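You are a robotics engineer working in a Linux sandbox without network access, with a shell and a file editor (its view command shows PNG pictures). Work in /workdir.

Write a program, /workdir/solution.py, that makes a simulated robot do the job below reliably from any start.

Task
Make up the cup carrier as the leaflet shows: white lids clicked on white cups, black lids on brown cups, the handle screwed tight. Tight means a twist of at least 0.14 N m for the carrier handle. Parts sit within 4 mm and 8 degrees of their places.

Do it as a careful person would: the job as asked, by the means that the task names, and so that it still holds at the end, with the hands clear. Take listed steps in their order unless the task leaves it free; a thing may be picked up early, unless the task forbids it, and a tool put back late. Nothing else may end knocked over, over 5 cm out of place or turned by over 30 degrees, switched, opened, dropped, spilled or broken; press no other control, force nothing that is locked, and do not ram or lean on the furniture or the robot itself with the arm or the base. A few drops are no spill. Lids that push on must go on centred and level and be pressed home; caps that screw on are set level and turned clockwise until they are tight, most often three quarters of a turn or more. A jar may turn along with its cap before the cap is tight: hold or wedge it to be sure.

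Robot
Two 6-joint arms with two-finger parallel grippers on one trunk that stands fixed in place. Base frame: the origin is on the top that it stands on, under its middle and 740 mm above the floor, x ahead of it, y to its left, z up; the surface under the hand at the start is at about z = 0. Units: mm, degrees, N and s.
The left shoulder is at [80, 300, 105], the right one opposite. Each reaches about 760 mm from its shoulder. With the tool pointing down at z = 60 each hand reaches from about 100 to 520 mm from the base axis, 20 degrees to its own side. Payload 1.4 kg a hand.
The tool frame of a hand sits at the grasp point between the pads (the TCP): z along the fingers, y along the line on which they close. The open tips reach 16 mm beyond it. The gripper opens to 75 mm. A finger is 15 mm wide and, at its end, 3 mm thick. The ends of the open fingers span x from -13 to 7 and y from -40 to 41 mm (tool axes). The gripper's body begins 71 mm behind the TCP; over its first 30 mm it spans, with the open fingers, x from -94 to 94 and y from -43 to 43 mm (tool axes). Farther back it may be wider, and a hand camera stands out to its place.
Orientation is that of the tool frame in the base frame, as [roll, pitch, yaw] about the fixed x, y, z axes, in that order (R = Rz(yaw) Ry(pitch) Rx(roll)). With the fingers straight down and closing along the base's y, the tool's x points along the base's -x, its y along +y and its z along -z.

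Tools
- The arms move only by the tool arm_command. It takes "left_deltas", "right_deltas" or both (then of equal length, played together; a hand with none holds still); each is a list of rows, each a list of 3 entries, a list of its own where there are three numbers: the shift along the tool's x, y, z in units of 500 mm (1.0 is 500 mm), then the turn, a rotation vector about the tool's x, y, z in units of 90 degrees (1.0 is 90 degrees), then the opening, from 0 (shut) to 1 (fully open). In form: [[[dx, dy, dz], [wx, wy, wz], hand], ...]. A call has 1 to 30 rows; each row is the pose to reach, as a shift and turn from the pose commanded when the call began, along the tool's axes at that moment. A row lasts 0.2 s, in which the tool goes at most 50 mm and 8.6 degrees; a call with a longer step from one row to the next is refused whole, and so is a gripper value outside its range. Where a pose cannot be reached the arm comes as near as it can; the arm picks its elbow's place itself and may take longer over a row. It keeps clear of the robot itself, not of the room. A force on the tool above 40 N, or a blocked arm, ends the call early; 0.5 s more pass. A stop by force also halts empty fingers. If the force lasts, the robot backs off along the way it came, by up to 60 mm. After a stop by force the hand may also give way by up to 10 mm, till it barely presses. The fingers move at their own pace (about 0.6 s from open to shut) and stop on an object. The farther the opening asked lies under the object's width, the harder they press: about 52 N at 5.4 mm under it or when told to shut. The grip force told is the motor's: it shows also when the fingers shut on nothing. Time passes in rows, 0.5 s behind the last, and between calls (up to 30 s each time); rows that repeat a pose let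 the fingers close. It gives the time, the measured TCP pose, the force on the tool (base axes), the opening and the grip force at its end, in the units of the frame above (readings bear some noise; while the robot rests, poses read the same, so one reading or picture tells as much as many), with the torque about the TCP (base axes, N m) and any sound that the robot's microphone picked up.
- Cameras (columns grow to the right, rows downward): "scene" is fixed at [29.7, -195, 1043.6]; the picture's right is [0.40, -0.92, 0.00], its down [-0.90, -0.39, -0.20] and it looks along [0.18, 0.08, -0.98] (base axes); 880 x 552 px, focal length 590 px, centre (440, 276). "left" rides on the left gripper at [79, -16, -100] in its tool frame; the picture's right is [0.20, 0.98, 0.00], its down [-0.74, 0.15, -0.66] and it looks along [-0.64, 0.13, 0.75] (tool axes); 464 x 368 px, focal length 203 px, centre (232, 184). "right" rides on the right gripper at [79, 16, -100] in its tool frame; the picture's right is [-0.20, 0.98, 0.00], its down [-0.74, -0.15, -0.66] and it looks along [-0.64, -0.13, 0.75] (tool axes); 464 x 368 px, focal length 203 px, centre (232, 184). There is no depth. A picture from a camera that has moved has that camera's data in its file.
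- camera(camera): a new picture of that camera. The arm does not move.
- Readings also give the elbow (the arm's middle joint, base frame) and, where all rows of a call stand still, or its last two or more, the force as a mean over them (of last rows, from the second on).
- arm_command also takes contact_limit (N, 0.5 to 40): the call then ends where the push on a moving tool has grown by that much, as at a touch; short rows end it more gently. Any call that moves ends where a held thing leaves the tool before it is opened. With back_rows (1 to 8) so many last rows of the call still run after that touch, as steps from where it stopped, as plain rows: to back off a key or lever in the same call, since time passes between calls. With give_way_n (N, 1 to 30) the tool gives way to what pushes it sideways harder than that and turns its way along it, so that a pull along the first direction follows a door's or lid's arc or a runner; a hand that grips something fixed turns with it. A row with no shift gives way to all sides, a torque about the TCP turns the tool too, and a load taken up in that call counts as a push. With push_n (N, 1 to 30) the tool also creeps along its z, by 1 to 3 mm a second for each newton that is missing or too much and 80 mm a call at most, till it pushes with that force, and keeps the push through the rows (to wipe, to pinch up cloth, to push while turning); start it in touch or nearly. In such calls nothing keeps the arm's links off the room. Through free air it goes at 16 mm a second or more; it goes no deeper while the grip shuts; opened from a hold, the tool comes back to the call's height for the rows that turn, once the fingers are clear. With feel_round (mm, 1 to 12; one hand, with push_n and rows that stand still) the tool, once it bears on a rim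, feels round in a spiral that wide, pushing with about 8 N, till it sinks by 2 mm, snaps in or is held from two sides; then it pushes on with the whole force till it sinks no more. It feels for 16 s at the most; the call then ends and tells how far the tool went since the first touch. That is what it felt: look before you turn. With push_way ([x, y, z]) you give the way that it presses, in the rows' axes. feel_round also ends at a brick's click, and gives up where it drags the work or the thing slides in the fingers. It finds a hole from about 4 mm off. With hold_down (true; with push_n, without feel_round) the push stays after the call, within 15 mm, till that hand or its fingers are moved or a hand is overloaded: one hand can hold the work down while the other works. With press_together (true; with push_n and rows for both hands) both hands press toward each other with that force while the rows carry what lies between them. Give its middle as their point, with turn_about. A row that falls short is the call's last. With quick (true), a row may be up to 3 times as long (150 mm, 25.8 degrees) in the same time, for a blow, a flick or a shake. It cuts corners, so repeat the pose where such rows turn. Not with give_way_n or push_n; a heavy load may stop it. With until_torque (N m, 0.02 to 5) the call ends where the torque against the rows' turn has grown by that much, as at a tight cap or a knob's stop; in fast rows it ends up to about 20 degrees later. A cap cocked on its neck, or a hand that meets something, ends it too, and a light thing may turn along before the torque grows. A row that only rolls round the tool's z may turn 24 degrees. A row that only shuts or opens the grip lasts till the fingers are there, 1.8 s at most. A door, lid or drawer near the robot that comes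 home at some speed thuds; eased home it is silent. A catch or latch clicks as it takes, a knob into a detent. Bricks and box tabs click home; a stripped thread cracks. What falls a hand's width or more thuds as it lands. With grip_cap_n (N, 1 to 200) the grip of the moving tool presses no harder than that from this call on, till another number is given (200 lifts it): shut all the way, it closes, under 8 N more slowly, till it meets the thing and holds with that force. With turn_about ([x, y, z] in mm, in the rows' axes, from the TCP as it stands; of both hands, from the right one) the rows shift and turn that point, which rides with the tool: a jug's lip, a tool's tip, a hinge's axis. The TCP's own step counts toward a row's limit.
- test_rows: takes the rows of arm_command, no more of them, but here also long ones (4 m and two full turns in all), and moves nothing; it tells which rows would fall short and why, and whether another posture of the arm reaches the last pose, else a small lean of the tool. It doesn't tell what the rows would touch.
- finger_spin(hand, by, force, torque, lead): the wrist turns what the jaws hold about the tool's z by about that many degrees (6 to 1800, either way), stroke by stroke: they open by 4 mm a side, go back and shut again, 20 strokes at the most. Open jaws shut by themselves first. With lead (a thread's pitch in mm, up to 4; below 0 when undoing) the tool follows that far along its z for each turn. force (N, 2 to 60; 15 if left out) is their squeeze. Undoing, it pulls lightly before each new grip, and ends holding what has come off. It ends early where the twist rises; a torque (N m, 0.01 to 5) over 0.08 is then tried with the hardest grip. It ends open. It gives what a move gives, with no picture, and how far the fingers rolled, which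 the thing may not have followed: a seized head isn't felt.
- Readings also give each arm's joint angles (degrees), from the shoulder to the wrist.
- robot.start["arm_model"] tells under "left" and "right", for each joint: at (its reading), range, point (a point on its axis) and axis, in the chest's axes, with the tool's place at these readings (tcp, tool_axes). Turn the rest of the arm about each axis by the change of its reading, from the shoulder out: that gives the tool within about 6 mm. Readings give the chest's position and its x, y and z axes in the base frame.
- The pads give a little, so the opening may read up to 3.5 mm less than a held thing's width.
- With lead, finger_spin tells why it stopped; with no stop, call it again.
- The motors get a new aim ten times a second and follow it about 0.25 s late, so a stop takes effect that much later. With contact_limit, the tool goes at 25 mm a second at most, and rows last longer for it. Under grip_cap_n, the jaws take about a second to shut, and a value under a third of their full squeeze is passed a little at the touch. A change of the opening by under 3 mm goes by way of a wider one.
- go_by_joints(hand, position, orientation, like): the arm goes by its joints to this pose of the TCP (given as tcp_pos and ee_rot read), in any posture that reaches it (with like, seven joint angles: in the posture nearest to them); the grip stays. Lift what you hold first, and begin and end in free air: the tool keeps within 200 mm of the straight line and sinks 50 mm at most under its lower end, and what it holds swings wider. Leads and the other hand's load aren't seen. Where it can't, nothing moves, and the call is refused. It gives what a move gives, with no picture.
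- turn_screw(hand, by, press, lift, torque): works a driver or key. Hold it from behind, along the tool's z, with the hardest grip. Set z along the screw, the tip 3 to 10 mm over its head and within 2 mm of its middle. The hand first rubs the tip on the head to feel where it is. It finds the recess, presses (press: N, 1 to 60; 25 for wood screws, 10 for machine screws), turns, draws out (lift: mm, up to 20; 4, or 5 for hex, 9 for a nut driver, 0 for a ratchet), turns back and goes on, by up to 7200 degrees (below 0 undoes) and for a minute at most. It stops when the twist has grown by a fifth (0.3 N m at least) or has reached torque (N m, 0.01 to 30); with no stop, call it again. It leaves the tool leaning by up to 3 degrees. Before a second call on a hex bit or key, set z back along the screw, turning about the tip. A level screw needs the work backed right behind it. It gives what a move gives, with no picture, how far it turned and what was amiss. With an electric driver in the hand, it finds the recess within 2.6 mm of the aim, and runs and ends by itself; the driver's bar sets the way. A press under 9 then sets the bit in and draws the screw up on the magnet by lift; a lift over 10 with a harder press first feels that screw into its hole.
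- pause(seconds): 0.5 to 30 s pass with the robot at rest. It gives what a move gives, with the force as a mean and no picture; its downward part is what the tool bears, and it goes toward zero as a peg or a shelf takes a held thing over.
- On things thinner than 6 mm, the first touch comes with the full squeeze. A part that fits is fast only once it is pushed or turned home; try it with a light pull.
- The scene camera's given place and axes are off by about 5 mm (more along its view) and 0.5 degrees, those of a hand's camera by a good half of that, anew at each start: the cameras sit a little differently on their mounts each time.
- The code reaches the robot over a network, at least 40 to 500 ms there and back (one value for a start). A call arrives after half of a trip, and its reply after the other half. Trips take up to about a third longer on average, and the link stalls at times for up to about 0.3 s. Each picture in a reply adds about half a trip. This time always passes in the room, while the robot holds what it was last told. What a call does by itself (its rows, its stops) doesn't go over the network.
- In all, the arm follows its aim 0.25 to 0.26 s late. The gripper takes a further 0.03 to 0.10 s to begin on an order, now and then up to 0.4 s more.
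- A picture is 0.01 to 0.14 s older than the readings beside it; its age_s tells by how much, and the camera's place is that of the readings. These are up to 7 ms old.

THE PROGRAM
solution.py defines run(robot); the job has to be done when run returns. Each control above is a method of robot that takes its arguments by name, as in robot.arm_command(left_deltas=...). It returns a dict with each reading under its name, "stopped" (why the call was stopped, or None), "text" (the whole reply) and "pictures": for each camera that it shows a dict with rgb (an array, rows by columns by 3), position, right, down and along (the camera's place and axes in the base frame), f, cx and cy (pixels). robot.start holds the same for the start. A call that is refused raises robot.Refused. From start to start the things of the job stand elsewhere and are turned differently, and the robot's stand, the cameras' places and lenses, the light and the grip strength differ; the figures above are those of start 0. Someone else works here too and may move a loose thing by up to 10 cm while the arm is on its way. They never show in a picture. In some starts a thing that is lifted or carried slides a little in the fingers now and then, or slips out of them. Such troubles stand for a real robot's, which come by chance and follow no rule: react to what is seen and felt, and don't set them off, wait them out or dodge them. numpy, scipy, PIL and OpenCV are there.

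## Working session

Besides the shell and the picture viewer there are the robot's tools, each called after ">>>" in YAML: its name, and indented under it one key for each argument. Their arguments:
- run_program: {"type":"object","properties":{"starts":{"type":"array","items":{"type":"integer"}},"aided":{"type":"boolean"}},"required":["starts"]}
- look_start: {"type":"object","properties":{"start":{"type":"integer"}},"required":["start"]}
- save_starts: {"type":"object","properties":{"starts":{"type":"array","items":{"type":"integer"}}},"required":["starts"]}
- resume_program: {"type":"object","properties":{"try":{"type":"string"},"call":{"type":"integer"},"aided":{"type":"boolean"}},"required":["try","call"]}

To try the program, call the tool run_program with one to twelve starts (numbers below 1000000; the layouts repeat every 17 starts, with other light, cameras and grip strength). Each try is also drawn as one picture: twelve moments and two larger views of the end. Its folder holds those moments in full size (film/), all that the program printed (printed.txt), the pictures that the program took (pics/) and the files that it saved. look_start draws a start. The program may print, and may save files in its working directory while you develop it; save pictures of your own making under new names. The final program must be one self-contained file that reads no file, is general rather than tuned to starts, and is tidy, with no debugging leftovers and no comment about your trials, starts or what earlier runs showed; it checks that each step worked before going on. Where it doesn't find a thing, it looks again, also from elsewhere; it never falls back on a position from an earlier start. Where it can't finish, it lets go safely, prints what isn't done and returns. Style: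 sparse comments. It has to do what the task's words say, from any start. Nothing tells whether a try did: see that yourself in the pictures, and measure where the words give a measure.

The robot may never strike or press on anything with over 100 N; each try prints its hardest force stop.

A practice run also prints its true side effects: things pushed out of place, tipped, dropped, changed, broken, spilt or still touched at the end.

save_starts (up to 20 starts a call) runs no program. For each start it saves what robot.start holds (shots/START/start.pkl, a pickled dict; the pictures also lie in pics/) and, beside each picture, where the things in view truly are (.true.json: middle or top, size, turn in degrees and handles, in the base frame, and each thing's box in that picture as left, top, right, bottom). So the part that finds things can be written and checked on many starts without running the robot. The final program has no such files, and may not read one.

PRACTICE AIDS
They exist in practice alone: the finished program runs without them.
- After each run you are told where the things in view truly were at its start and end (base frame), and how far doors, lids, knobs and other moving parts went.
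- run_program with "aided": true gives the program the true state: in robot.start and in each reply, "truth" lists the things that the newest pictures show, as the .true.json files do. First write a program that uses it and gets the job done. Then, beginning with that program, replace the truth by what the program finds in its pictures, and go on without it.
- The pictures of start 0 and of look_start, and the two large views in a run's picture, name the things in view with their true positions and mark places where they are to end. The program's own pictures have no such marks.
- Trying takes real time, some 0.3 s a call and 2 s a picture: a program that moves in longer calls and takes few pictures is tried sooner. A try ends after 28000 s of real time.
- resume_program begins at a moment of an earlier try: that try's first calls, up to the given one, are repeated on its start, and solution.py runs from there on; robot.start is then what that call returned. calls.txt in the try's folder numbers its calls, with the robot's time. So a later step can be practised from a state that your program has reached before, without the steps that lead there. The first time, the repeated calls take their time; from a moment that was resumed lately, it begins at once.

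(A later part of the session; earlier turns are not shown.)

```bash
cd /workdir; cat src/a_geom.py src/b_body.py
```

```text
"""Makes up the cup carrier: cups into their rings, lids clicked on, the handle screwed tight."""
import itertools
import re
from contextlib import suppress

import cv2
import numpy as np
from scipy import linalg, ndimage
from scipy.spatial import ConvexHull
from scipy.spatial.transform import Rotation

UP = np.array([0.0, 0.0, 1.0])


# ---------------------------------------------------------------- geometry

def rot(axis, degrees):
    a = np.radians(degrees)
    k = "xyz".index(axis)
    i, j = (k + 1) % 3, (k + 2) % 3
    R = np.zeros(np.shape(a) + (3, 3))
    R[..., k, k] = 1
    R[..., i, i] = R[..., j, j] = np.cos(a)
    R[..., j, i] = np.sin(a)
    R[..., i, j] = -np.sin(a)
    return R


def turned(vector):
    return cv2.Rodrigues(np.radians(np.asarray(vector, float)))[0]


def turn_of(R):
    return Rotation.from_matrix(R[:3, :3]).as_rotvec(degrees=True)


def pose(R=np.eye(3), p=(0, 0, 0)):
    T = np.zeros(np.broadcast_shapes(np.shape(R)[:-2], np.shape(p)[:-1]) + (4, 4))
    T[..., :3, :3], T[..., :3, 3], T[..., 3, 3] = R, p, 1
    return T


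def inv(T):
    return pose(T[:3, :3].T, -T[:3, :3].T @ T[:3, 3])


def apply(T, points):
    return np.asarray(points, float) @ T[:3, :3].T + T[:3, 3]


def shifted(T, by):
    return pose(T[..., :3, :3], T[..., :3, 3] + by)


def about(point, R):
    return pose(R, point - R @ point)


def blend(A, B, t):
    R = A[:3, :3] @ turned(t * turn_of(A[:3, :3].T @ B[:3, :3]))
    return pose(R, A[:3, 3] + t * (B[:3, 3] - A[:3, 3]))


def norm(v):
    return np.linalg.norm(v, axis=-1)


def unit(v):
    v = np.asarray(v, float)
    return v / np.maximum(norm(v), 1e-9)[..., None]


def wrap(degrees, period=360.0):
    return (degrees + period / 2) % period - period / 2


def heading(v):
    return np.degrees(np.arctan2(v[1], v[0]))


def angle_between(a, b):
    return np.degrees(np.arccos(np.clip(unit(a) @ unit(b), -1, 1)))


def aligning(a, b):
    """The least rotation that takes direction a to direction b."""
    axis = np.cross(a, b)
    if norm(axis) < 1e-6:
        axis = np.cross(a, [0.6, 0.8, 0.01])
    return turned(unit(axis) * angle_between(a, b))


def circle(radius, z=0.0, n=48):
    a = np.arange(n) * 2 * np.pi / n
    return np.c_[radius * np.cos(a), radius * np.sin(a), np.full(n, float(z))]


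def lathe(*profile):
    return np.vstack([circle(radius, z) for radius, z in profile])


def box(x, y, z):
    return np.array(list(itertools.product(x, y, z)), float)


def twists(R, pivot):
    """Motion of space per mm of shift along, and per degree of turn about, axes R at a pivot."""
    turn = np.radians(R)
    return np.block([[R, np.cross(pivot, turn.T).T], [np.zeros((3, 3)), turn]])


# ---------------------------------------------------------------- kinematics

SHOULDER = np.array([20.0, 0.0, 105.0])
UPPER_ARM = np.array([0.0, 0.0, 264.0])
FOREARM = np.array([-60.0, 0.0, 245.0])
WRIST = np.array([0.0, 0.0, 74.0])
TOOL = np.array([44.0, 0.0, 166.3])
JOINT_AXES = "zyyyxz"
MID_POSTURE = np.array([0.0, 15.0, 95.0, 60.0, 0.0, 0.0])


class Chain:
    """One arm's six joints, counted alike for both sides, and what is known of its errors.

    The state holds a shift and turn for each link and for the camera, then each joint's
    error of scale, then each joint's passing error.
    """

    def __init__(self, side, model):
        s = 1.0 if side == "right" else -1.0
        self.signs = np.array([s, 1, 1, 1, s, s])
        self.foot = np.array([*model["point"][0][:2], 0.0])
        ends = np.array([self.angles(end) for end in np.array(model["range"]).T])
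        self.low, self.high = ends.min(0), ends.max(0)
        self.low[2] = 26.0
        self.ideal = pose(p=np.array([self.foot, SHOULDER, UPPER_ARM, FOREARM, WRIST, 0 * UP, [78.8, 16.4 * s, -100]]))
        self.ideal[6, :3, :3] = rot("z", 90 + 11.72 * s) @ rot("x", -41.08)
        self.slop = np.array([0.17, 0.1, 0.1, 0.15, 0.1, 0.1])
        links = np.tile([1.5, 1.5, 1.5, 0.7, 0.7, 0.7], (6, 1))
        links[range(6), [3 + "xyz".index(a) for a in JOINT_AXES]] = [1, 1.5, 1.5, 2.5, 2, 2.5]
        self.spread = np.r_[links.ravel(), [2, 2, 4], [0.3] * 3, [0.007] * 6, self.slop]
        self.set(np.zeros(len(self.spread)))

    def set(self, state, change=0.0):
        self.state = state + change
        errors = self.state[:42].reshape(7, 6)
        self.links = self.ideal @ pose([turned(e[3:]) for e in errors], errors[:, :3])

    def angles(self, reading):
        return (np.delete(np.asarray(reading, float), 2) - [0, 0, 0, 0, 90, 0]) * self.signs

    def frames(self, q, true=True):
        """The frame after each joint, then the tool's: as they truly lie, or as the robot reads them."""
        q = np.asarray(q, float)
        if true:
            q = q + self.state[42:48] * (q - MID_POSTURE) + self.state[48:]
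        T, out = np.eye(4), []
        for k, axis in enumerate(JOINT_AXES):
            T = T @ (self.links if true else self.ideal)[k] @ pose(rot(axis, q[..., k]))
            out.append(T)
        return out + [T @ pose(p=TOOL)]

    def tool(self, q, true=True):
        return self.frames(q, true)[-1]

    def sway(self, q, camera):
        """Motion of the tool, or of its camera, for each entry of the state."""
        frames = self.frames(q)
        joints = [before @ link for before, link in zip([np.eye(4)] + frames[:5] + frames[6:], self.links)]
        blocks = [twists(T[:3, :3], T[:3, 3]) for T in joints]
        axes = np.array([b[:, 3 + "xyz".index(a)] for b, a in zip(blocks, JOINT_AXES)]).T
        return np.hstack(blocks[:6] + [blocks[6] * camera, axes * (q - MID_POSTURE), axes])

    def solve(self, T, true=True):
        """Joint readings for tool poses; those out of reach get a negative slack."""
        if true:
            q = self.solve(T, False)
            for _ in range(3):
                q = self.solve(self.tool(q, False) @ np.linalg.inv(self.tool(q)) @ T, False)
            return q
        w = T[..., :3, 3] - T[..., :3, :3] @ TOOL - self.foot
        yaw = np.degrees(np.arctan2(w[..., 1], w[..., 0]))
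        M = rot("z", -yaw) @ T[..., :3, :3]
        pitch = np.arctan2(M[..., 0, 2], M[..., 2, 2])
        x = norm(w[..., :2]) - SHOULDER[0] - WRIST[2] * np.sin(pitch)
        z = w[..., 2] - SHOULDER[2] - WRIST[2] * np.cos(pitch)
        a, b = norm(UPPER_ARM), norm(FOREARM)
        bend = np.arccos(np.clip((x * x + z * z - a * a - b * b) / (2 * a * b), -1, 1))
        shoulder = np.arctan2(x, z) - np.arctan2(b * np.sin(bend), a + b * np.cos(bend))
        elbow = bend - np.arctan2(FOREARM[0], FOREARM[2])
        rest = [shoulder, elbow, pitch - shoulder - elbow, -np.arcsin(np.clip(M[..., 1, 2], -1, 1)),
                np.arctan2(M[..., 1, 0], M[..., 1, 1])]
        return wrap(np.stack([yaw, *np.degrees(rest)], -1))

    def slack(self, q):
        return np.minimum(q - self.low, self.high - q).min(-1)


# ---------------------------------------------------------------- shapes

COMPASS = unit(np.vstack([circle(1, z, 12) for z in (-1, 0, 1)]))


class Solid:
    """A convex piece of a thing."""

    def __init__(self, points, colour=None):
        self.points, self.colour = np.asarray(points, float), colour
        self.middle = (self.points.min(0) + self.points.max(0)) / 2
        self.radius = norm(self.points - self.middle).max()
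        faces = ConvexHull(self.points[::4] if len(self.points) > 90 else self.points).equations[:, :3]
        self.normals = unit(np.unique(np.vstack([faces, COMPASS]).round(2), axis=0))
        self.offsets = (self.points @ self.normals.T).max(0)

    def distance(self, p):
        return (p @ self.normals.T - self.offsets).max(-1)

    def entry(self, eye, points, margin=0.0):
        """How far along the lines from the eye to these points it is met, as a share; infinity if not at all."""
        start = self.normals @ eye - self.offsets - margin
        rate = (points - eye) @ self.normals.T
        t = -start / np.where(np.abs(rate) < 1e-9, 1e-9, rate)
        first = np.where(rate < 0, t, 0).max(1)
        return np.where(first < np.where(rate >= 0, t, 1).min(1), first, np.inf)

    def skin(self):
        """Evenly spread points of the surface, and their outward normals scaled by the area that each stands for."""
        step = np.clip(np.ptp(self.points, axis=0).min() / 3, 4, 8)
        points = self.middle + step * (np.mgrid[-12:12, -12:12, -12:12].reshape(3, -1).T + 0.45)
        points = points[np.abs(self.distance(points)) < step / 2]
        normals = self.normals[(points @ self.normals.T - self.offsets).argmax(1)]
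        return points - normals * self.distance(points)[:, None], normals * step ** 2


class Shape:
    """Solids, painted rings (middle, radius, side, colour) and the point by which it is spotted."""

    def __init__(self, name, solids, middle, rings=(), noise=0.5):
        self.name, self.solids, self.rings, self.noise = name, solids, rings, noise
        self.middle = np.array(middle, float)
        self.points = np.vstack([s.points for s in solids])
        self.body = np.vstack([self.points[::4], np.outer(np.linspace(0, 1, 7), self.middle)])
        self.skins = {colour: Solid(np.vstack([s.points for s in solids if s.colour == colour])).skin()
                      for colour in {s.colour for s in solids} - {None}}

    def distance(self, p):
        return np.min([s.distance(p) for s in self.solids], axis=0)


CARRIER_TOP = 34.0
CARRIER_FLOOR = 6.0
STUD_TOP = 48.0
CUP_HEIGHT = 57.0
CUP_WIDTH = 54.0
BAR_HEIGHT = 100.0
WELLS = [(np.array([41.0 * x, 41.0 * y, 0.0]), "white" if x == y else "tan") for x in (1, -1) for y in (1, -1)]

CARRIER = Shape("carrier", [Solid(box((-82, 82), (-82, 82), (0, CARRIER_TOP)), "thing"),
                            Solid(lathe((2.5, CARRIER_TOP), (2.5, STUD_TOP)))], (0, 0, CARRIER_TOP),
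                [(at + 34.4 * UP, radius, side, colour) for at, colour in WELLS
                 for radius, side in ((31.5, 1), (25.5, -1))], noise=0.2)
CUP = Shape("cup", [Solid(lathe((19.8, 0), (26.3, 55)), "paper"),
                    Solid(lathe((27.3, 54.5), (28, 55.7), (27.3, CUP_HEIGHT)), "paper")], (0, 0, 32))
WHITE_LID, BLACK_LID = (Shape("lid", [Solid(lathe((29.9, 0), (29, 5.5)), colour),
                                      Solid(lathe((26.2, 5.5), (23.1, 16.8)), colour)], (0, 0, 7))
                        for colour in ("white", "black"))
HANDLE = Shape("handle", [Solid(lathe((8, -27.8), (9.9, -26), (9.9, 26), (8, 27.8))[:, ::-1] + BAR_HEIGHT * UP, "brown"),
                          Solid(lathe((4.9, 10), (4.9, 92)), "steel"),
                          Solid(lathe((6.9, 0), (6.9, 11.5)), "steel")], BAR_HEIGHT * UP)
BLOCK = Shape("block", [Solid(box((-27.8, 27.8), (-27.8, 27.8), (0, 15.6)), "brown"), Solid(lathe((2, 15), (2, 26)))], (0, 0, 10))
LEAFLET = Shape("leaflet", [Solid(np.vstack([box((-210, 210), (0, 193), [0]), box((-210, 210), [154], [265])]))],
                (0, 90, 100))
MAST = Shape("mast", [Solid(lathe((52, 0), (52, 50), (40, 110))),
                      Solid(np.vstack([circle(26, 80), circle(26, 545) - [163, 0, 0]])),
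                      Solid(box((-190, -70), (-62, 62), (540, 705)))], (0, 0, 0))
ARM_FOOT = Shape("foot", [Solid(box((-38, 38), (-102, 102), (0, 20))), Solid(lathe((45, 0), (55, 140)))], (0, 0, 0))
EYE = Shape("camera", [Solid(box((-20, 20), (-20, 20), (-20, 20)))], (0, 0, 0))
WALL = Shape("wall", [Solid(box((-1500, 1500), (0, 300), (0, 1500)))], (0, 0, 0))

FINGER_TIP = np.vstack([box((-5.7, 6.2), (0, 2.7), [15.6]), box((-29.2, 6.9), (0, 7.5), [-14.4])])
FINGER_ROOT = np.vstack([FINGER_TIP[4:], box([7], (0, 23), (-50, -68)), box([-95], (0, 23), (-50, -68))])
PALM = np.vstack([box((-92, 7), (-43, 43), (-61, -71)), box((-92, 7), (-43, 43), [-110])])
FINGER_BALLS = np.array([(x, y, z, r) for xs, y, z, r in (
    ((-2.5, 3.5), 1.5, 13.5, 2.5), ((-11, -4, 3.5), 2.2, 4, 3), ((-21, -9, 2.5), 3.2, -8, 4),
    ((-32, -16, 1), 5.5, -22, 6), ((-50, -34, -18, -2), 8.5, -38, 9),
    ((-85, -65, -45, -25, -5), 12, -57, 12)) for x in xs], float)
PALM_BALLS = np.array([(x, y, -76, 15) for x in (-80, -56, -32, -8) for y in (-28, 0, 28)]
                      + [(-44, 0, z, 31) for z in (-110, -140, -168)] + [(-82, 0, -92, 16)], float)
CAMERA_BALLS = np.array([(79, 16, -102, 19), (50, 12, -104, 8), (25, 9, -105, 8), (0, 6, -107, 8)], float)
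LINK_BALLS = {
    3: np.array([(-52, 0, 74, 32), (-78, 0, 74, 32), (-35, 0, 35, 28), (0, 0, 0, 42)], float),
    2: np.array([(-60, 0, z, 36) for z in range(10, 240, 45)] + [(0, 0, 0, 45)], float),
    1: np.array([(0, 0, z, 36) for z in range(240, 50, -45)], float)}


def both_fingers(part, opening):
    one = part + np.eye(part.shape[1])[1] * opening / 2
    return [one, one * (1 - 2 * np.eye(part.shape[1])[1])]


def moved(T, balls):
    centres = balls[:, :3] @ np.swapaxes(T[..., :3, :3], -1, -2) + T[..., None, :3, 3]
    return np.concatenate([centres, np.broadcast_to(balls[:, 3:], centres.shape[:-1] + (1,))], -1)
```

```bash
cd /workdir; cat src/c_view.py src/d_world.py
```

```text
# ---------------------------------------------------------------- pictures

def ramp(x, start, end):
    return np.clip((x - start) / (end - start), 0, 1)


def sample(image, uv):
    flat = np.asarray(uv, np.float32).reshape(-1, 2)
    padded = np.vstack([flat, np.zeros((1024 - len(flat) % 1024, 2), np.float32)]).reshape(-1, 1024, 2)
    values = cv2.remap(image, padded, None, cv2.INTER_LINEAR, borderMode=cv2.BORDER_REPLICATE)
    return values.reshape(-1, *image.shape[2:])[:len(flat)].reshape(uv.shape[:-1] + image.shape[2:])


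def table_colour(rgb):
    """The commonest green of a picture, or None if it shows too little of the table."""
    logs = np.log(rgb + 6)
    green = (2 * logs[..., 1] - logs[..., 0] - logs[..., 2] > 0.26) & (rgb[..., 1] > 45) \
        & (rgb[..., 1] > rgb[..., 0]) & (rgb[..., 1] > rgb[..., 2])
    return np.median(rgb[green], axis=0) if green.mean() > 0.04 else None


def colour_maps(rgb, table):
    """How much each pixel looks like each material, with the table as the white balance."""
    logs = np.log(rgb + 6) - np.log(table + 6)
    red, blue = logs[..., 0] - logs[..., 1], logs[..., 2] - logs[..., 1]
    light = rgb[..., 1] / table[1]
    green = ramp(np.hypot(red, blue), 0.17, 0.09) * ramp(light, 0.15, 0.3)
    brown = ramp(red - blue, 0.17, 0.32) * (1 - green)
    grey = (1 - green) * (1 - brown)
    maps = {"table": green, "thing": 1 - green, "brown": brown, "white": grey * ramp(light, 0.35, 0.55),
            "black": (1 - 0.7 * brown) * np.maximum((1 - green) * ramp(light, 0.6, 0.35), ramp(light, 0.42, 0.28)),
            "tan": brown * ramp(light, 0.4, 0.65), "paper": (1 - green) * ramp(light + 0.08 * brown, 0.25, 0.5),
            "steel": np.full_like(green, 0.6)}
    # Dark things look thinner than they are.
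    return {name: cv2.dilate(m.astype(np.float32), None, iterations=int(name in ("black", "brown")))
            for name, m in maps.items()}


class View:
    def __init__(self, picture, last_table):
        raw = np.asarray(picture["rgb"], np.float32)
        self.rgb = cv2.GaussianBlur(raw, (0, 0), 0.6)
        self.linear = cv2.GaussianBlur((raw / 255) ** 2.2, (0, 0), 0.6)
        self.f = picture["f"]
        self.centre = np.array([picture["cx"], picture["cy"]]) - 0.5
        self.size = np.array(raw.shape[1::-1])
        axes = np.array([picture["right"], picture["down"], picture["along"]], float).T
        self.given = pose(Rotation.from_matrix(axes).as_matrix(), picture["position"])
        self.pose = self.given
        self.table = table_colour(self.rgb)
        if self.table is None:
            self.table = last_table
        self.maps = colour_maps(self.rgb, self.table)
        self.clear = np.ones(raw.shape[:2], np.float32)

    def pixels(self, in_camera):
        return self.centre + self.f * in_camera[..., :2] / np.maximum(in_camera[..., 2:], 1.0)

    def project(self, points):
        return self.pixels(apply(inv(self.pose), points))

    def on_plane(self, uv, z):
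        rays = np.concatenate([(uv - self.centre) / self.f, np.ones_like(uv[..., :1])], -1) @ self.pose[:3, :3].T
        return self.pose[:3, 3] + rays * (z - self.pose[2, 3]) / np.minimum(rays[..., 2:], -1e-3)

    def slopes(self, points, normals):
        """How points move along these normals in the picture for a small motion of space."""
        p = apply(inv(self.pose), points)
        along = np.c_[normals, -(normals * p[:, :2]).sum(1) / p[:, 2]] * self.f / p[:, 2:] @ self.pose[:3, :3].T
        return np.c_[along, np.cross(points, along)]

    def shows(self, uv):
        inside = ((uv > 2) & (uv < self.size - 3)).all(-1)
        return inside & (sample(self.clear, uv) > 0.5)

    def paint(self, image, points, value):
        """Fills the patch that the hull of these points covers."""
        p = apply(inv(self.pose), points)
        ahead, behind = p[p[:, 2] > 15], p[p[:, 2] <= 15]
        if len(ahead) and len(behind):
            a, b = ahead[:, None], behind[None]
            ahead = np.vstack([ahead, (a + (b - a) * (a[..., 2:] - 15) / (a - b)[..., 2:]).reshape(-1, 3)])
        if len(ahead):
            cv2.fillConvexPoly(image, cv2.convexHull(self.pixels(ahead).round().astype(np.int32)), value)

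    def outline(self, shape, T):
        """Points of a shape (in its own frame) on the edges that it shows, their outward normals, their colours."""
        to_camera = inv(self.pose) @ T
        solids = [s for s in shape.solids if s.colour and apply(to_camera, s.points)[:, 2].min() > 10]
        corners = [self.pixels(apply(to_camera, s.points)) for s in solids]
        hulls = [cv2.convexHull(uv.astype(np.float32), returnPoints=False)[:, 0] for uv in corners]
        sides = [uv[np.roll(h, -1)] - uv[h] for uv, h in zip(corners, hulls)]
        outward = [unit(d[:, ::-1] * [1, -1]) for d in sides]
        parts = [(np.zeros((0, 3)), np.zeros((0, 2)), np.full(0, ""))]
        for k, (solid, hull) in enumerate(zip(solids, hulls)):
            run = np.r_[0, np.cumsum(norm(sides[k]))]
            at = np.arange(1, run[-1], max(2.0, run[-1] / 130))
            i = np.searchsorted(run, at) - 1
            share = ((at - run[i]) / (run[i + 1] - run[i]))[:, None]
            points = solid.points[hull[i]] * (1 - share) + solid.points[np.roll(hull, -1)[i]] * share
            uv = self.pixels(apply(to_camera, points))
            free = np.ones(len(uv), bool)
            for j in set(range(len(solids))) - {k}:
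                free &= (uv @ outward[j].T - (corners[j][hulls[j]] * outward[j]).sum(1)).max(1) > 0
            parts.append((points[free], outward[k][i][free], np.full(free.sum(), solid.colour)))
        for middle, radius, side, colour in shape.rings:
            points = circle(radius) + middle
            p = apply(to_camera, points)
            if p[:, 2].min() > 10:
                uv = self.pixels(p)
                along = unit(np.roll(uv, -1, 0) - np.roll(uv, 1, 0))
                parts.append((points, side * along[:, ::-1] * [-1, 1], np.full(len(uv), colour)))
        return [np.concatenate(column) for column in zip(*parts)]

    def match(self, uv, normals, colours, reach):
        """The shift in the picture at which an outline fits best, and how well (0 to 1)."""
        gap = np.clip(np.ptp(uv, axis=0).max() / 30, 1.5, 2.5)
        steps = np.arange(-int(reach / gap), int(reach / gap) + 1) * gap
        shifts = np.stack(np.meshgrid(steps, steps), -1).reshape(-1, 1, 2)
        scores = []
        for colour in set(colours) - {"steel"}:
            k = np.flatnonzero(colours == colour)[::1 + len(uv) // 120]
            inner, outer = (sample(self.maps[colour], uv[k] + d * normals[k] + shifts) for d in (-gap, gap))
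            scores.append(np.where(self.shows(uv[k] + shifts), inner * (1 - outer), 0.25))
        if not scores:
            return np.zeros(2), 0.0
        scores = np.hstack(scores).mean(1)
        best = np.argmax(scores - 0.08 * norm(shifts[:, 0]) / max(reach, 1))
        return shifts[best, 0], scores[best]

    def edges(self, uv, normals, colours, reach):
        """Offsets along the normals at which patches of these colours end, and how distinct each is."""
        steps = np.arange(-reach - 2, reach + 2.1, 0.5)
        line = uv[:, None] + steps[:, None] * normals[:, None]
        rgb, inner = sample(self.linear, line), np.zeros(line.shape[:2])
        for colour in set(colours):
            inner[colours == colour] = sample(self.maps[colour], line[colours == colour])
        slope = norm(rgb[:, 2:] - rgb[:, :-2])[:, 2:-2]
        mid = slope[:, 1:-1]
        contrast = mid / (norm(rgb[:, 4:-4]) + 0.02)
        fit = (0.1 + inner[:, 1:-7]) * (1.25 - inner[:, 7:-1])
        peak = (mid >= slope[:, :-2]) & (mid > slope[:, 2:])
        strength = peak * fit * contrast / (contrast + 0.15)
        best = np.argmax(strength * np.exp(-0.5 * (steps[4:-4] / reach) ** 2), axis=1)
        rows = np.arange(len(uv))
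        before, at, after = (slope[rows, best + k] for k in range(3))
        fine = np.clip(0.5 * (after - before) / np.maximum(2 * at - before - after, 1e-6), -1, 1)
        return steps[4:-4][best] + 0.5 * fine, strength[rows, best]


# ---------------------------------------------------------------- where things are

FAR_OFF = (40, 40, 0.15, 0.15, 0.15, 25)
RIGID = (0, 0, 0, 0, 0, 0)
# How far a thing may have got since it was last seen, from the likeliest to the least likely.
ANYHOW = (8, 8, 8, 12, 12, 12)
STANDING = [RIGID, (2.5, 2.5, 0, 0, 0, 4), (10, 10, 0, 0, 0, 8)]
LYING = [(0.5, 0.5, 0.2, 0.3, 0.3, 0.5), (4, 4, 0.3, 0.5, 0.5, 5), ANYHOW]
FITTED = [(0.05, 0.05, 0, 0, 0, 0), (1.5, 1.5, 1.5, 3, 3, 3)]
HELD = [(0.2, 0.1, 0.2, 0.2, 0.5, 0.2), (2.5, 0.5, 2.5, 3, 6, 3), (6, 0.5, 6, 8, 15, 6)]


class Thing:
    """A pose with its uncertainty, in the room or relative to what holds it."""

    def __init__(self, shape, local, parent=None):
        self.shape, self.state, self.parent = shape, local, parent
        self.span = None
        self.brownness = 0.0
        self.verdict, self.credit, self.alarms = "hidden", 0, 0
        self.fitted = False

    @property
    def pose(self):
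        return self.state if self.parent is None else self.parent.pose @ self.state

    @property
    def at(self):
        return self.pose[:3, 3]

    @property
    def middle(self):
        return apply(self.pose, self.shape.middle)

    @property
    def lean(self):
        return angle_between(self.pose[:3, 2], UP)

    @property
    def freedom(self):
        if self.parent is None:
            return LYING if 3 < self.lean < 177 else STANDING + [ANYHOW] * (self.shape not in (CARRIER, BLOCK))
        return FITTED if isinstance(self.parent, Thing) else HELD

    @property
    def dent(self):
        """A paper cup goes oval between the fingers."""
        if self.shape is not CUP or self.freedom is not HELD:
            return np.eye(4)
        across = self.state[1, :3]
        return pose(np.eye(3) - max(0, 1 - self.parent.gap / CUP_WIDTH) * np.outer(across, across))

    def distance(self, points):
        return self.shape.distance(apply(inv(self.pose), points))

    def pivot(self, state):
        return np.zeros(3) if self.freedom is HELD else apply(state, self.shape.middle * (self.freedom is LYING))

    def set(self, state, change):
        self.state = shifted(about(self.pivot(state), turned(change[3:])) @ state, change[:3])

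    def sway(self):
        frame = np.eye(4) if self.parent is None else self.parent.pose
        own = [(self.span, twists(frame[:3, :3], apply(frame, self.pivot(self.state))))] if self.span else []
        return own if self.parent is None else own + self.parent.sway()


class Belief:
    """A Kalman filter over the arms' errors, the cameras and the things together."""

    def __init__(self):
        self.nodes = []
        self.cov = np.zeros((0, 0))

    def add(self, node, spread):
        node.span = slice(len(self.cov), len(self.cov) + len(spread))
        self.cov = linalg.block_diag(self.cov, np.diag(np.square(spread)))
        self.nodes.append(node)
        return node

    def loosen(self, node, spread, keep=1.0):
        k = np.arange(node.span.start, node.span.stop)[-len(spread):]
        self.cov[k] *= keep
        self.cov[:, k] *= keep
        self.cov[k, k] += np.square(spread)

    def save(self):
        return self.cov.copy(), {node: node.state for node in self.nodes}

    def restore(self, saved, view):
        self.cov = saved[0].copy()
        self.update(saved[1], np.zeros(len(self.cov)), view)

    def update(self, states, change, view):
        for node, state in states.items():
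            if node.state is not state or change[node.span].any():
                node.set(state, change[node.span])
        view.pose = view.eye.pose

    def fit(self, view, thing, visible, spreads, least=0.55, reach=40):
        """Takes in the best fit of a thing's outline to a picture; the more freedom it took, the better it must be."""
        before = kept = self.save()
        for rank, spread in enumerate(spreads):
            if any(spread):
                self.loosen(thing, spread)
            quality = self.pull(view, thing, visible, reach) - min(0.1 * rank, 0.25)
            if quality > least:
                least, kept = quality, self.save()
            self.restore(before, view)
            if least > 0.78 - 0.1 * rank:
                break
        self.restore(kept, view)
        return kept is not before

    def pull(self, view, thing, visible, reach):
        """Draws a thing's outline onto the edges in a picture; returns how well they then agree."""
        states, change = self.save()[1], np.zeros(len(self.cov))
        for step, width in enumerate((np.clip(3.5 * self.doubt(view, thing), 1, reach), 6, 4, 3, 2, 2)):
            points, normals, colours = visible()
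            if len(points) < 12:
                return 0.0
            world = apply(thing.pose, points)
            uv = view.project(world)
            if step == 0:
                offsets, weights = normals @ view.match(uv, normals, colours, width)[0], np.full(len(uv), 0.1)
            else:
                offsets, strength = view.edges(uv, normals, colours, width)
                weights = ramp(strength, 0.08, 0.35)
            rows = view.slopes(world, normals)
            relative = self.relative(view, thing)
            spread = self.cov @ relative.T
            prior = linalg.block_diag(relative @ spread, 0.25 ** 2)
            aim = offsets + rows @ relative @ change
            rows = np.c_[rows, np.ones(len(rows))]
            weights = weights / (thing.shape.noise ** 2 * max(1.0, len(uv) / 30))
            miss = offsets * (step > 0)
            for scale in (1.0, 0.5, 0.25):
                weighted = rows.T * weights / (1 + (miss / (scale * width)) ** 2) ** 2
                gain = np.linalg.solve(np.eye(7) + weighted @ rows @ prior, weighted)
                miss = aim - rows @ prior @ gain @ aim
            strain = (gain @ aim)[:6]
            change = spread @ strain
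            self.update(states, change, view)
        self.cov -= spread @ (gain @ rows)[:6, :6] @ spread.T
        self.cov = (self.cov + self.cov.T) / 2
        # Mirroring steel looks thinner than it is, and a stretch with no edge anywhere near says little.
        steel = colours == "steel"
        agreed = ramp(strength, 0.08, 0.25) * (np.where(steel, offsets, np.abs(offsets)) < 1.0)
        telling = np.maximum(ramp(view.edges(uv, normals, colours, 7)[1], 0.08, 0.25), np.where(steel, 0.2, 0.5))
        note("    fit", thing.shape.name, len(points), agreed.mean(), agreed.sum() / telling.sum(), strain @ prior[:6, :6] @ strain) if VERBOSE else None  # dev
        return agreed.sum() / telling.sum() * (strain @ prior[:6, :6] @ strain < 30)

    def relative(self, view, thing):
        out = np.zeros((6, len(self.cov)))
        for sign, parts in ((1, thing.sway()), (-1, view.eye.sway())):
            for span, block in parts:
                out[:, span] += sign * block
        return out

    def doubt(self, view, thing):
        """How far off, in pixels, the thing may be from where it is expected."""
        rows = view.slopes(np.array([thing.middle] * 2), np.eye(2)) @ self.relative(view, thing)
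        return np.sqrt(max(np.linalg.eigvalsh(rows @ self.cov @ rows.T)[-1], 0))


class HandEye:
    """A hand's camera at one posture."""

    def __init__(self, chain, q):
        self.chain, self.q = chain, q

    @property
    def pose(self):
        return self.chain.tool(self.q) @ self.chain.links[6]

    def sway(self):
        return [(self.chain.span, self.chain.sway(self.q, True))]
```

```bash
cd /workdir; cat src/e_scene.py
```

```text
WANTED = {CARRIER: 1, CUP: 4, WHITE_LID: 2, BLACK_LID: 2, BLOCK: 1, HANDLE: 1}


def resting(shape, lean, yaw, roll=0):
    R = rot("z", yaw) @ rot("x", lean) @ rot("z", roll)
    return pose(R, -(shape.points @ R[2]).min() * UP)


def search(view, probes, spots, yaws):
    """The level pose at which probes (points, colour) best meet their colours, and how well."""
    def scores(xy, yaw):
        total = 1.0
        for points, colour in probes:
            uv = view.project(points @ rot("z", yaw).T + np.c_[xy, 0 * xy[:, 0]][:, None])
            shown = view.shows(uv)
            total = total * (sample(view.maps[colour], uv) * shown).sum(1) / (shown.sum(1) * 0.8 + len(points) * 0.2)
        return total ** (1 / len(probes))

    for step in (4.0, 1.5, 0.0):
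        table = np.array([scores(spots, yaw) for yaw in yaws])
        i, j = np.unravel_index(table.argmax(), table.shape)
        best = pose(rot("z", yaws[i]), [*spots[j], 0])
        spots = spots[j] + step * np.mgrid[-4:5, -4:5].reshape(2, -1).T
        yaws = yaws[i] + step / 2 * np.arange(-3, 4)
    return best, table.max()


def grid(step):
    return np.mgrid[-100:900:step, -800:800:step].reshape(2, -1).T.astype(float)


class World:
    def __init__(self, robot):
        self.robot = robot
        self.belief = Belief()
        self.arms = {side: Arm(self, side) for side in ("left", "right")}
        self.fixed = [Thing(MAST, pose())] + [Thing(ARM_FOOT, pose(p=a.chain.foot)) for a in self.arms.values()]
        self.things = []
        self.table = None
        self.searching = True
        self.greens = dict.fromkeys(("scene", "left", "right"), np.array([115, 140, 115], np.float32))
        given = View(robot.start["pictures"].get("scene") or robot.camera(camera="scene")["pictures"]["scene"],
                     self.greens["scene"]).given
        self.scene_eye = self.belief.add(Thing(EYE, given), (5, 5, 8, 0.5, 0.5, 0.5))

    def all(self, shape):
        return [t for t in self.things if t.shape is shape]

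    def add(self, shape, T, spread=FAR_OFF):
        self.things.append(self.belief.add(Thing(shape, T), spread))
        return self.things[-1]

    def put(self, thing, T, parent, spread):
        thing.state, thing.parent = (T if parent is None else inv(parent.pose) @ T), parent
        self.belief.loosen(thing, spread, keep=0.0)

    def forget(self, thing):
        note("  forget", thing.shape.name, thing.at)  # dev
        self.things = [t for t in self.things if thing not in (t, t.parent)]

    def unknown_height(self):
        """How high something may stand that has not been found yet."""
        return 115 if self.searching and not self.complete() else 0

    def inside_table(self, xy):
        """Distance from the table's edge, positive on it."""
        return -(xy @ self.table.equations[:, :2].T + self.table.equations[:, 2]).max(-1)

    def picture(self, camera):
        view = View(self.robot.camera(camera=camera)["pictures"][camera], self.greens[camera])
        self.greens[camera] = view.table
        own = self.arms.get(camera)
        view.eye = HandEye(own.chain, own.q + own.play) if own else self.scene_eye
        view.pose = view.eye.pose
        for arm in self.arms.values():
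            if arm is own:
                for part in both_fingers(FINGER_TIP, arm.gap) + both_fingers(FINGER_ROOT, arm.gap) + [PALM]:
                    view.paint(view.clear, apply(arm.pose, part), 0)
            else:
                for ball in np.vstack(arm.balls(arm.q, arm.gap)[:3]):
                    view.paint(view.clear, ball[:3] + (ball[3] + 12) * COMPASS, 0)
        view.clear = cv2.erode(view.clear, np.ones((7, 7), np.uint8))
        view.free = view.clear.copy()
        for held in filter(None, (arm.held for arm in self.arms.values())):
            view.paint(view.free, apply(held.pose, held.shape.points), 0)
        return view

    def unhidden(self, view, thing, points):
        world, eye = apply(thing.pose, points), view.pose[:3, 3]
        shown = view.shows(view.project(world))
        rays = unit(world - eye)
        for other in self.things + self.fixed:
            if other is thing or not shown.any():
                continue
            back = inv(other.pose)
            touching = other is thing.parent or other.parent is thing
            for solid in other.shape.solids:
                to_middle = apply(other.pose, solid.middle) - eye
                near = shown & (norm(np.cross(rays, to_middle)) < solid.radius + 3)
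                if near.any():
                    ends = apply(back, world[near] - 2 * rays[near])
                    shown[near] = solid.entry(apply(back, eye), ends, 0.8 if touching else 2.0) > 1
        return shown

    def visible(self, view, thing):
        """The part of a thing's outline that nothing hides, and its share of the whole."""
        points, normals, colours = view.outline(thing.shape, thing.pose @ thing.dent)
        points = apply(thing.dent, points)
        shown = self.unhidden(view, thing, points)
        return points[shown], normals[shown], colours[shown], shown.sum() / max(len(shown), 1)

    def look(self, camera, first=(), only=False):
        view = self.picture(camera)
        arm = self.arms.get(camera)
        if arm and not arm.calibrated and arm.gap > OPEN - 2:
            self.see_fingers(view, arm)
        self.take_in(view, first, only)
        return view

    def take_in(self, view, first=(), only=False):
        """Fits the known things to a picture; each gets a verdict: seen, hidden, missed or gone."""
        rest = sorted(self.things, key=lambda t: (t.shape is not CARRIER, norm(t.middle - view.pose[:3, 3])))
        things = dict.fromkeys(list(first) + ([] if only else rest))
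        for thing in things:
            thing.verdict = self.refit(view, thing, thing.freedom)
        steady = any(t.verdict == "seen" and (t.fitted or t.shape is CARRIER) for t in things)
        for thing in things:
            if thing.fitted and steady and thing.verdict == "missed":
                thing.verdict = "hidden"
            thing.credit = min(2, thing.credit + {"seen": 2, "hidden": 0, "missed": -1, "gone": -3}[thing.verdict])
        draw(self, view)  # dev

    def refit(self, view, thing, spreads):
        points, _, _, share = self.visible(view, thing)
        if share < (0.15 if thing.shape is CARRIER else 0.3) or len(points) < 20:
            return "hidden"
        spreads = spreads if share > 0.4 or len(points) > 100 else spreads[:1]
        if self.belief.fit(view, thing, lambda: self.visible(view, thing)[:3], spreads):
            if thing.shape is CUP:
                self.read_colour(view, thing)
            return "seen"
        inner = view.project(apply(thing.pose, 0.7 * thing.shape.middle + 0.3 * points))
        bare = sample(view.maps["table"], inner) * view.shows(inner)
        return "hidden" if share < 0.5 else "gone" if bare.mean() > 0.7 else "missed"

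    def see_fingers(self, view, arm):
        """Finds from the open fingertips how the camera sits on the hand."""
        for points in both_fingers(FINGER_TIP, OPEN):
            finger = Thing(Shape("finger", [Solid(points, "black")], (0, 0, 0)), pose(), arm)

            def tip():
                parts = view.outline(finger.shape, finger.pose)
                return [part[parts[0][:, 2] > -12] for part in parts]

            self.belief.fit(view, finger, tip, [RIGID], 0.72)

    def read_colour(self, view, cup):
        eye = apply(inv(cup.pose), view.pose[:3, 3])
        wall = apply(cup.dent, lathe((21.5, 22), (23, 35), (24, 44)))
        facing = (unit(unit(wall * [1, 1, 0]) - 0.15 * UP) * unit(eye - wall)).sum(1) > 0.2
        brown = sample(view.maps["brown"], view.project(apply(cup.pose, wall)))[facing & self.unhidden(view, cup, wall)]
        cup.brownness += (2 * brown - 1).sum() * view.f / norm(eye) / len(wall)

    def colour(self, thing):
        """A cup whose side has hardly been seen has the colour that the others leave over."""
        if thing.shape is not CUP:
            return thing.shape.solids[0].colour
        others = sum(np.tanh(5 * cup.brownness) for cup in self.all(CUP) if cup is not thing)
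        return "tan" if thing.brownness > 0.05 * others else "white"

    def find_room(self, view):
        """Finds the table's outline, the leaflet and the wall behind it."""
        green = cv2.morphologyEx((view.maps["table"] > 0.7).astype(np.uint8), cv2.MORPH_OPEN, np.ones((9, 9), np.uint8))
        spots = view.on_plane(np.argwhere(green[::3, ::3])[:, ::-1] * 3.0, 0)[:, :2]
        self.table = ConvexHull(spots[norm(spots) < 1300])
        sheet = np.array([[1, 0, 0], [0, 0.5, 0.866]])
        across = np.linspace(-200, 200, 17)
        probes = [
            (np.array([(x, s) for x in across for s in (7, 285)] + [(x, s) for x in (-203, 203) for s in (40, 80, 130)])
             @ sheet, "white"),
            (np.array([(x, -12, 0) for x in across] + [(x, y, 0) for x in (-225, 225) for y in (0, 8, 16)]), "table"),
            (np.array([(-155, 193), (-185, 178), (-135, 168), (-175, 212), (-120, 210), (50, 45), (20, 52), (80, 55),
                       (151, 65), (151, 100), (151, 30), (115, 65), (188, 65)]) @ sheet, "brown")]
        spots = grid(12)
        T, score = search(view, probes, spots[(self.inside_table(spots) > 60) & (np.abs(spots[:, 1]) < 400)
                                              & (spots[:, 0] > 200)], np.arange(-180.0, 1, 5))
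        note("leaflet", apply(T, [0, 96.5, 0]), heading(T[:, 0]), score)  # dev
        if score < 0.5:
            return False
        corners = np.c_[self.table.points, np.zeros(len(self.table.points))][self.table.vertices]
        sides = np.roll(corners, 1, 0) - corners
        R = rot("z", max(heading(T[:, 0]) + np.arange(-13, 14), key=lambda yaw: norm(sides) @ np.exp(
            -(wrap(heading(sides.T) - yaw, 90) / 3) ** 2)))
        balls = np.vstack([np.vstack(arm.balls(arm.q, arm.gap)) for arm in self.arms.values()])
        free = np.r_[np.vstack([corners, apply(T, LEAFLET.points)]) @ R[:, 1], balls @ [*R[:, 1], 1]]
        self.fixed[3:] = [Thing(LEAFLET, T), Thing(WALL, pose(R, free.max() * R[:, 1]))]
        return True

    def find_carrier(self, view):
        rings = [np.vstack([circle(28.5, CARRIER_TOP, 12) + at for at, c in WELLS if c == colour])
                 for colour in ("white", "tan")]
        deck = np.array([(x, y, CARRIER_TOP) for x in (-76, -41, 0, 41, 76) for y in (-76, -41, 0, 41, 76)
                         if abs(x) != abs(y) or abs(x) == 76])
        old = self.all(CARRIER)
        loaded = any(t.parent in old for t in self.things)
        probes = [(deck, "brown"), (deck[np.abs(deck).max(1) == 76] * [1.2, 1.2, 1], "table"), (rings[0], "white")]
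        spots = grid(7)
        uv = view.project(np.c_[spots, np.full(len(spots), CARRIER_TOP)])
        spots = spots[(sample(cv2.blur(view.maps["brown"], (41, 41)), uv) > 0.25) & (self.inside_table(spots) > 60)
                      & ((uv > 0) & (uv < view.size)).all(1)]
        if not len(spots):
            return False
        T, score = search(view, probes + [(rings[1], "tan")] * (not loaded), spots, np.arange(0.0, 180, 7.5))
        note("carrier", T[:3, 3], heading(T[:, 0]), score)  # dev
        if score < 0.5:
            return False
        carrier = old[0] if old else self.add(CARRIER, T)
        before = self.belief.save()
        self.put(carrier, T if T[:3, 0] @ carrier.pose[:3, 0] > 0 else T @ pose(rot("z", 180)), None, FAR_OFF)
        if self.belief.fit(view, carrier, lambda: self.visible(view, carrier)[:3], [RIGID], reach=6):
            carrier.credit = 2
            return True
        self.belief.restore(before, view)
        if not old:
            self.things.remove(carrier)
        return False

    def lacking(self):
        return [shape for shape, count in WANTED.items() if len(self.all(shape)) < count]

    def complete(self):
        return set(self.lacking()) <= {BLOCK}


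# ---------------------------------------------------------------- finding loose parts

# The leans and rolls at which each part can rest on the table.
RESTS = {CUP: [(0, 0), (180, 0), (82, 0)], WHITE_LID: [(0, 0), (180, 0)], BLACK_LID: [(0, 0), (180, 0)],
         HANDLE: [(0, 0), (88, 0), (77, 90)], BLOCK: [(0, 0)]}


class Clues:
    """What a picture shows that the known things don't explain, as evidence for and against each material."""

    def __init__(self, world, view):
        self.view, view.pose = view, view.eye.pose
        uv = np.mgrid[:view.size[0], :view.size[1]].T.astype(float)
        self.rays = np.concatenate([(uv - view.centre) / view.f, np.ones_like(uv[..., :1])], -1)
        self.depth = np.full(view.clear.shape, 3000, np.float32)
        self.explained = np.ones_like(view.clear)
        view.paint(self.explained, world.table.points[world.table.vertices] @ np.eye(2, 3), 0)
        self.explained = np.maximum(self.explained, view.maps["table"])
        self.explain(*[t for t in world.things + world.fixed if t.shape is not WALL and t.freedom is not HELD])

    def explain(self, *things):
        view = self.view
        view.pose = view.eye.pose
        for thing in things:
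            back = inv(thing.pose) @ view.pose
            for solid in thing.shape.solids:
                patch = np.zeros_like(view.clear)
                view.paint(patch, apply(thing.pose, solid.points), 1)
                depth = np.full_like(self.depth, np.inf)
                depth[patch > 0] = 3000 * solid.entry(back[:3, 3], apply(back, 3000 * self.rays[patch > 0]), 1)
                if not thing.shape.skins:
                    depth = cv2.erode(depth, np.ones((13, 13), np.uint8))
                fits = view.maps.get("brown" if thing.shape is CARRIER else solid.colour, np.ones_like(patch)).copy()
                for middle, _, _, _ in thing.shape.rings[::2]:
                    for arc in zip(*[np.roll(circle(r, n=12), k, 0) for r in (25, 33) for k in (0, 1)]):
                        view.paint(fits, apply(thing.pose, middle + arc), 1)
                self.explained = np.where(depth < self.depth, np.maximum(fits, view.maps["table"]), self.explained)
                self.depth = np.minimum(depth, self.depth)
        known = self.explained
        self.maps = {name: view.free * (m * (1.1 - known) - (1 - m) * (0.3 + 0.7 * known)) for name, m in view.maps.items()}
        self.maps["steel"] = np.maximum(self.maps["white"], -0.15)

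    def at(self, material, points):
        """The evidence at points in space, and how much it counts: nothing where they are hidden."""
        view = self.view
        p = (points - view.pose[:3, 3].astype(np.float32)) @ view.pose[:3, :3].astype(np.float32)
        uv = view.pixels(p)
        shown = view.shows(uv) & (p[..., 2] > 20) & (p[..., 2] < sample(self.depth, uv) + 4)
        return sample(self.maps[material], uv), shown * view.f / np.maximum(p[..., 2], view.f)


class Finder:
    """Finds parts as the poses at which their surfaces gather the most evidence from all pictures together."""

    def __init__(self, world, views):
        self.world, self.views = world, views
        self.clues, self.found = [], {}
        self.rng = np.random.default_rng(len(views))

    def peaks(self, shape):
        """Points near the table or the known things at which the pictures agree on a part's colour, best first."""
        spots = grid(9)[self.world.inside_table(grid(9)) > 5]
        points = np.vstack([np.c_[spots, np.full(len(spots), z)] for z in range(10, 150 if shape is HANDLE else 105, 10)])
        room = np.min([t.distance(points) for t in self.world.things + self.world.fixed], axis=0)
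        points = points[(room > 0) & (np.minimum(room, points[:, 2]) < max(36, shape.middle[2] + 1))]
        total, count = np.zeros(len(points)), np.full(len(points), 0.5)
        for clue in self.clues:
            around = circle(5 if shape is HANDLE else 11, n=4) @ clue.view.pose[:3, :3].T
            values, weights = clue.at(shape.solids[0].colour, (points[:, None] + around).astype(np.float32))
            total += (values * weights).mean(1)
            count += weights.mean(1)
        scores = total / count
        while scores.max() > 0.12:
            yield points[scores.argmax()]
            scores[norm(points - points[scores.argmax()]) < 40] = 0

    def weigh(self, shape, poses, clues):
        """For each pose, the evidence that a part gathers there and the most that it could."""
        total, most = np.zeros((2, len(poses)))
        R, at = np.swapaxes(poses[:, :3, :3], 1, 2), poses[:, None, :3, 3]
        for material, (points, normals) in shape.skins.items():
            points = (points @ R + at).astype(np.float32)
            # Upright steel mirrors the table and can't be told from it.
            telling = norm(R[:, 2:, :2]) if material == "steel" else 1
            for clue in clues:
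                facing = unit(clue.view.pose[:3, 3] - points.mean(1, keepdims=True)) @ poses[:, :3, :3] @ normals.T
                values, weights = clue.at(material, points)
                weights = weights * telling * np.maximum(facing[:, 0], 0)
                total += (values * weights).sum(1)
                most += weights.sum(1)
        body = shape.body @ R + at
        heavy = body[:, norm(shape.body - shape.middle) < 52][:, ::-2]
        near = [t for t in self.world.things + self.world.fixed if t.distance(heavy[0]).min() < 40]
        afloat = np.min([heavy[..., 2]] + [t.distance(heavy) for t in near], axis=(0, 2))
        return total - most * (0.5 * ramp(afloat, 8, 30) + ramp(body[..., 2].min(1), -1, -40)), most

    def climb(self, shape, poses, spread, clues):
        for scale in (1, 1, 0.7, 0.5, 0.35, 0.25, 0.15, 0):
            totals = self.weigh(shape, poses, clues)[0]
            poses = np.tile(poses[np.argsort(-totals)[:10]], (12 if spread[2] else 5, 1, 1))
            steps = scale * self.rng.normal(size=(len(poses), 6)) * spread * (np.arange(len(poses)) >= 10)[:, None]
            R = Rotation.from_rotvec(steps[:, 3:], degrees=True).as_matrix() @ poses[:, :3, :3]
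            poses = pose(R, poses[:, :3, 3] + steps[:, :3] + (poses[:, :3, :3] - R) @ shape.middle)
        return totals.max(), poses[0]

    def guesses(self, shape, point, tumbled):
        """The best poses of a part near a point: one for each way to rest on the table, and one at any angle."""
        clues = [c for c in self.clues if c.at("thing", point + 25 * COMPASS)[1].any()]
        rests = []
        for lean, roll in RESTS[shape] if tumbled else [(0, 0)]:
            tries = pose(rot("z", np.arange(0, 360, 6))) @ resting(shape, lean, 0, roll)
            aside = point - tries[:, :3, :3] @ shape.middle + self.rng.normal(0, 5, (len(tries), 3))
            total, T = self.climb(shape, shifted(tries, aside * [1, 1, 0]), (7, 7, 0, 0, 0, 12), clues)
            rests.append(T)
            yield total * (0.94 if lean else 1), shape, T, True
        if tumbled and shape is not BLOCK:
            R = Rotation.random(1500 if shape is HANDLE else 300, random_state=1).as_matrix()
            tries = np.vstack([rests, pose(R, point - R @ shape.middle + self.rng.normal(0, 4, (len(R), 3)))])
            for half in (tries[:, 2, 2] > 0, tries[:, 2, 2] < 0.3):
                total, T = self.climb(shape, tries[half], (5, 5, 5, 12, 12, 12), clues)
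                yield 0.85 * total, shape, T, False

    def try_out(self, shapes, least, tumbled):
        """Takes the best guesses at these parts whose outlines the pictures bear out."""
        world = self.world
        self.clues = [Clues(world, view) for view in self.views]
        guesses = [guess for shape in shapes
                   for point in itertools.islice(self.peaks(shape), 2 + 2 * (WANTED[shape] - len(world.all(shape))))
                   for guess in self.guesses(shape, point, tumbled)]
        for _, shape, T, plain in sorted(guesses, key=lambda guess: -guess[0]):
            total, most = np.ravel(self.weigh(shape, T[None], self.clues))
            note("   cand", shape.name, apply(T, shape.middle), int(angle_between(T[:3, 2], UP)), plain, int(_), int(total), total / (most + 1)) if VERBOSE and total > 0.2 * most else None  # dev
            if shape not in world.lacking() or total < least * most + 200:
                continue
            thing = world.add(shape, T, (4, 4, 0.15, 0.15, 0.15, 5) if plain else (3, 3, 3, 4, 4, 4))
            before, verdicts = world.belief.save(), []
            for view in self.views:
                view.pose = view.eye.pose
                verdicts.append(world.refit(view, thing, [RIGID]))
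            note("  found", shape.name, thing.middle, int(thing.lean), plain, total / most, "".join(v[0] for v in verdicts if v != "hidden"))  # dev
            seen, missed = verdicts.count("seen"), verdicts.count("missed") + 3 * verdicts.count("gone")
            if seen + (shape is BLOCK) > missed * (1.1 - total / most / 2):
                thing.credit = 2
                self.found[thing] = plain and total > 0.5 * most and seen > 2 * missed + tumbled
            else:
                world.things.remove(thing)
                world.belief.restore(before, self.views[0])
            for clue in self.clues:
                clue.explain(*self.found.keys() & {thing})

    def discover(self):
        """Adds the parts that are lacking and to be seen; returns those of them that are in doubt."""
        for shape in self.world.lacking():
            self.try_out([shape], 0.7, False)
        if self.world.lacking():
            self.try_out(self.world.lacking(), 0.25, True)
        return [thing for thing, sure in self.found.items() if not sure and thing.shape is not BLOCK]
```

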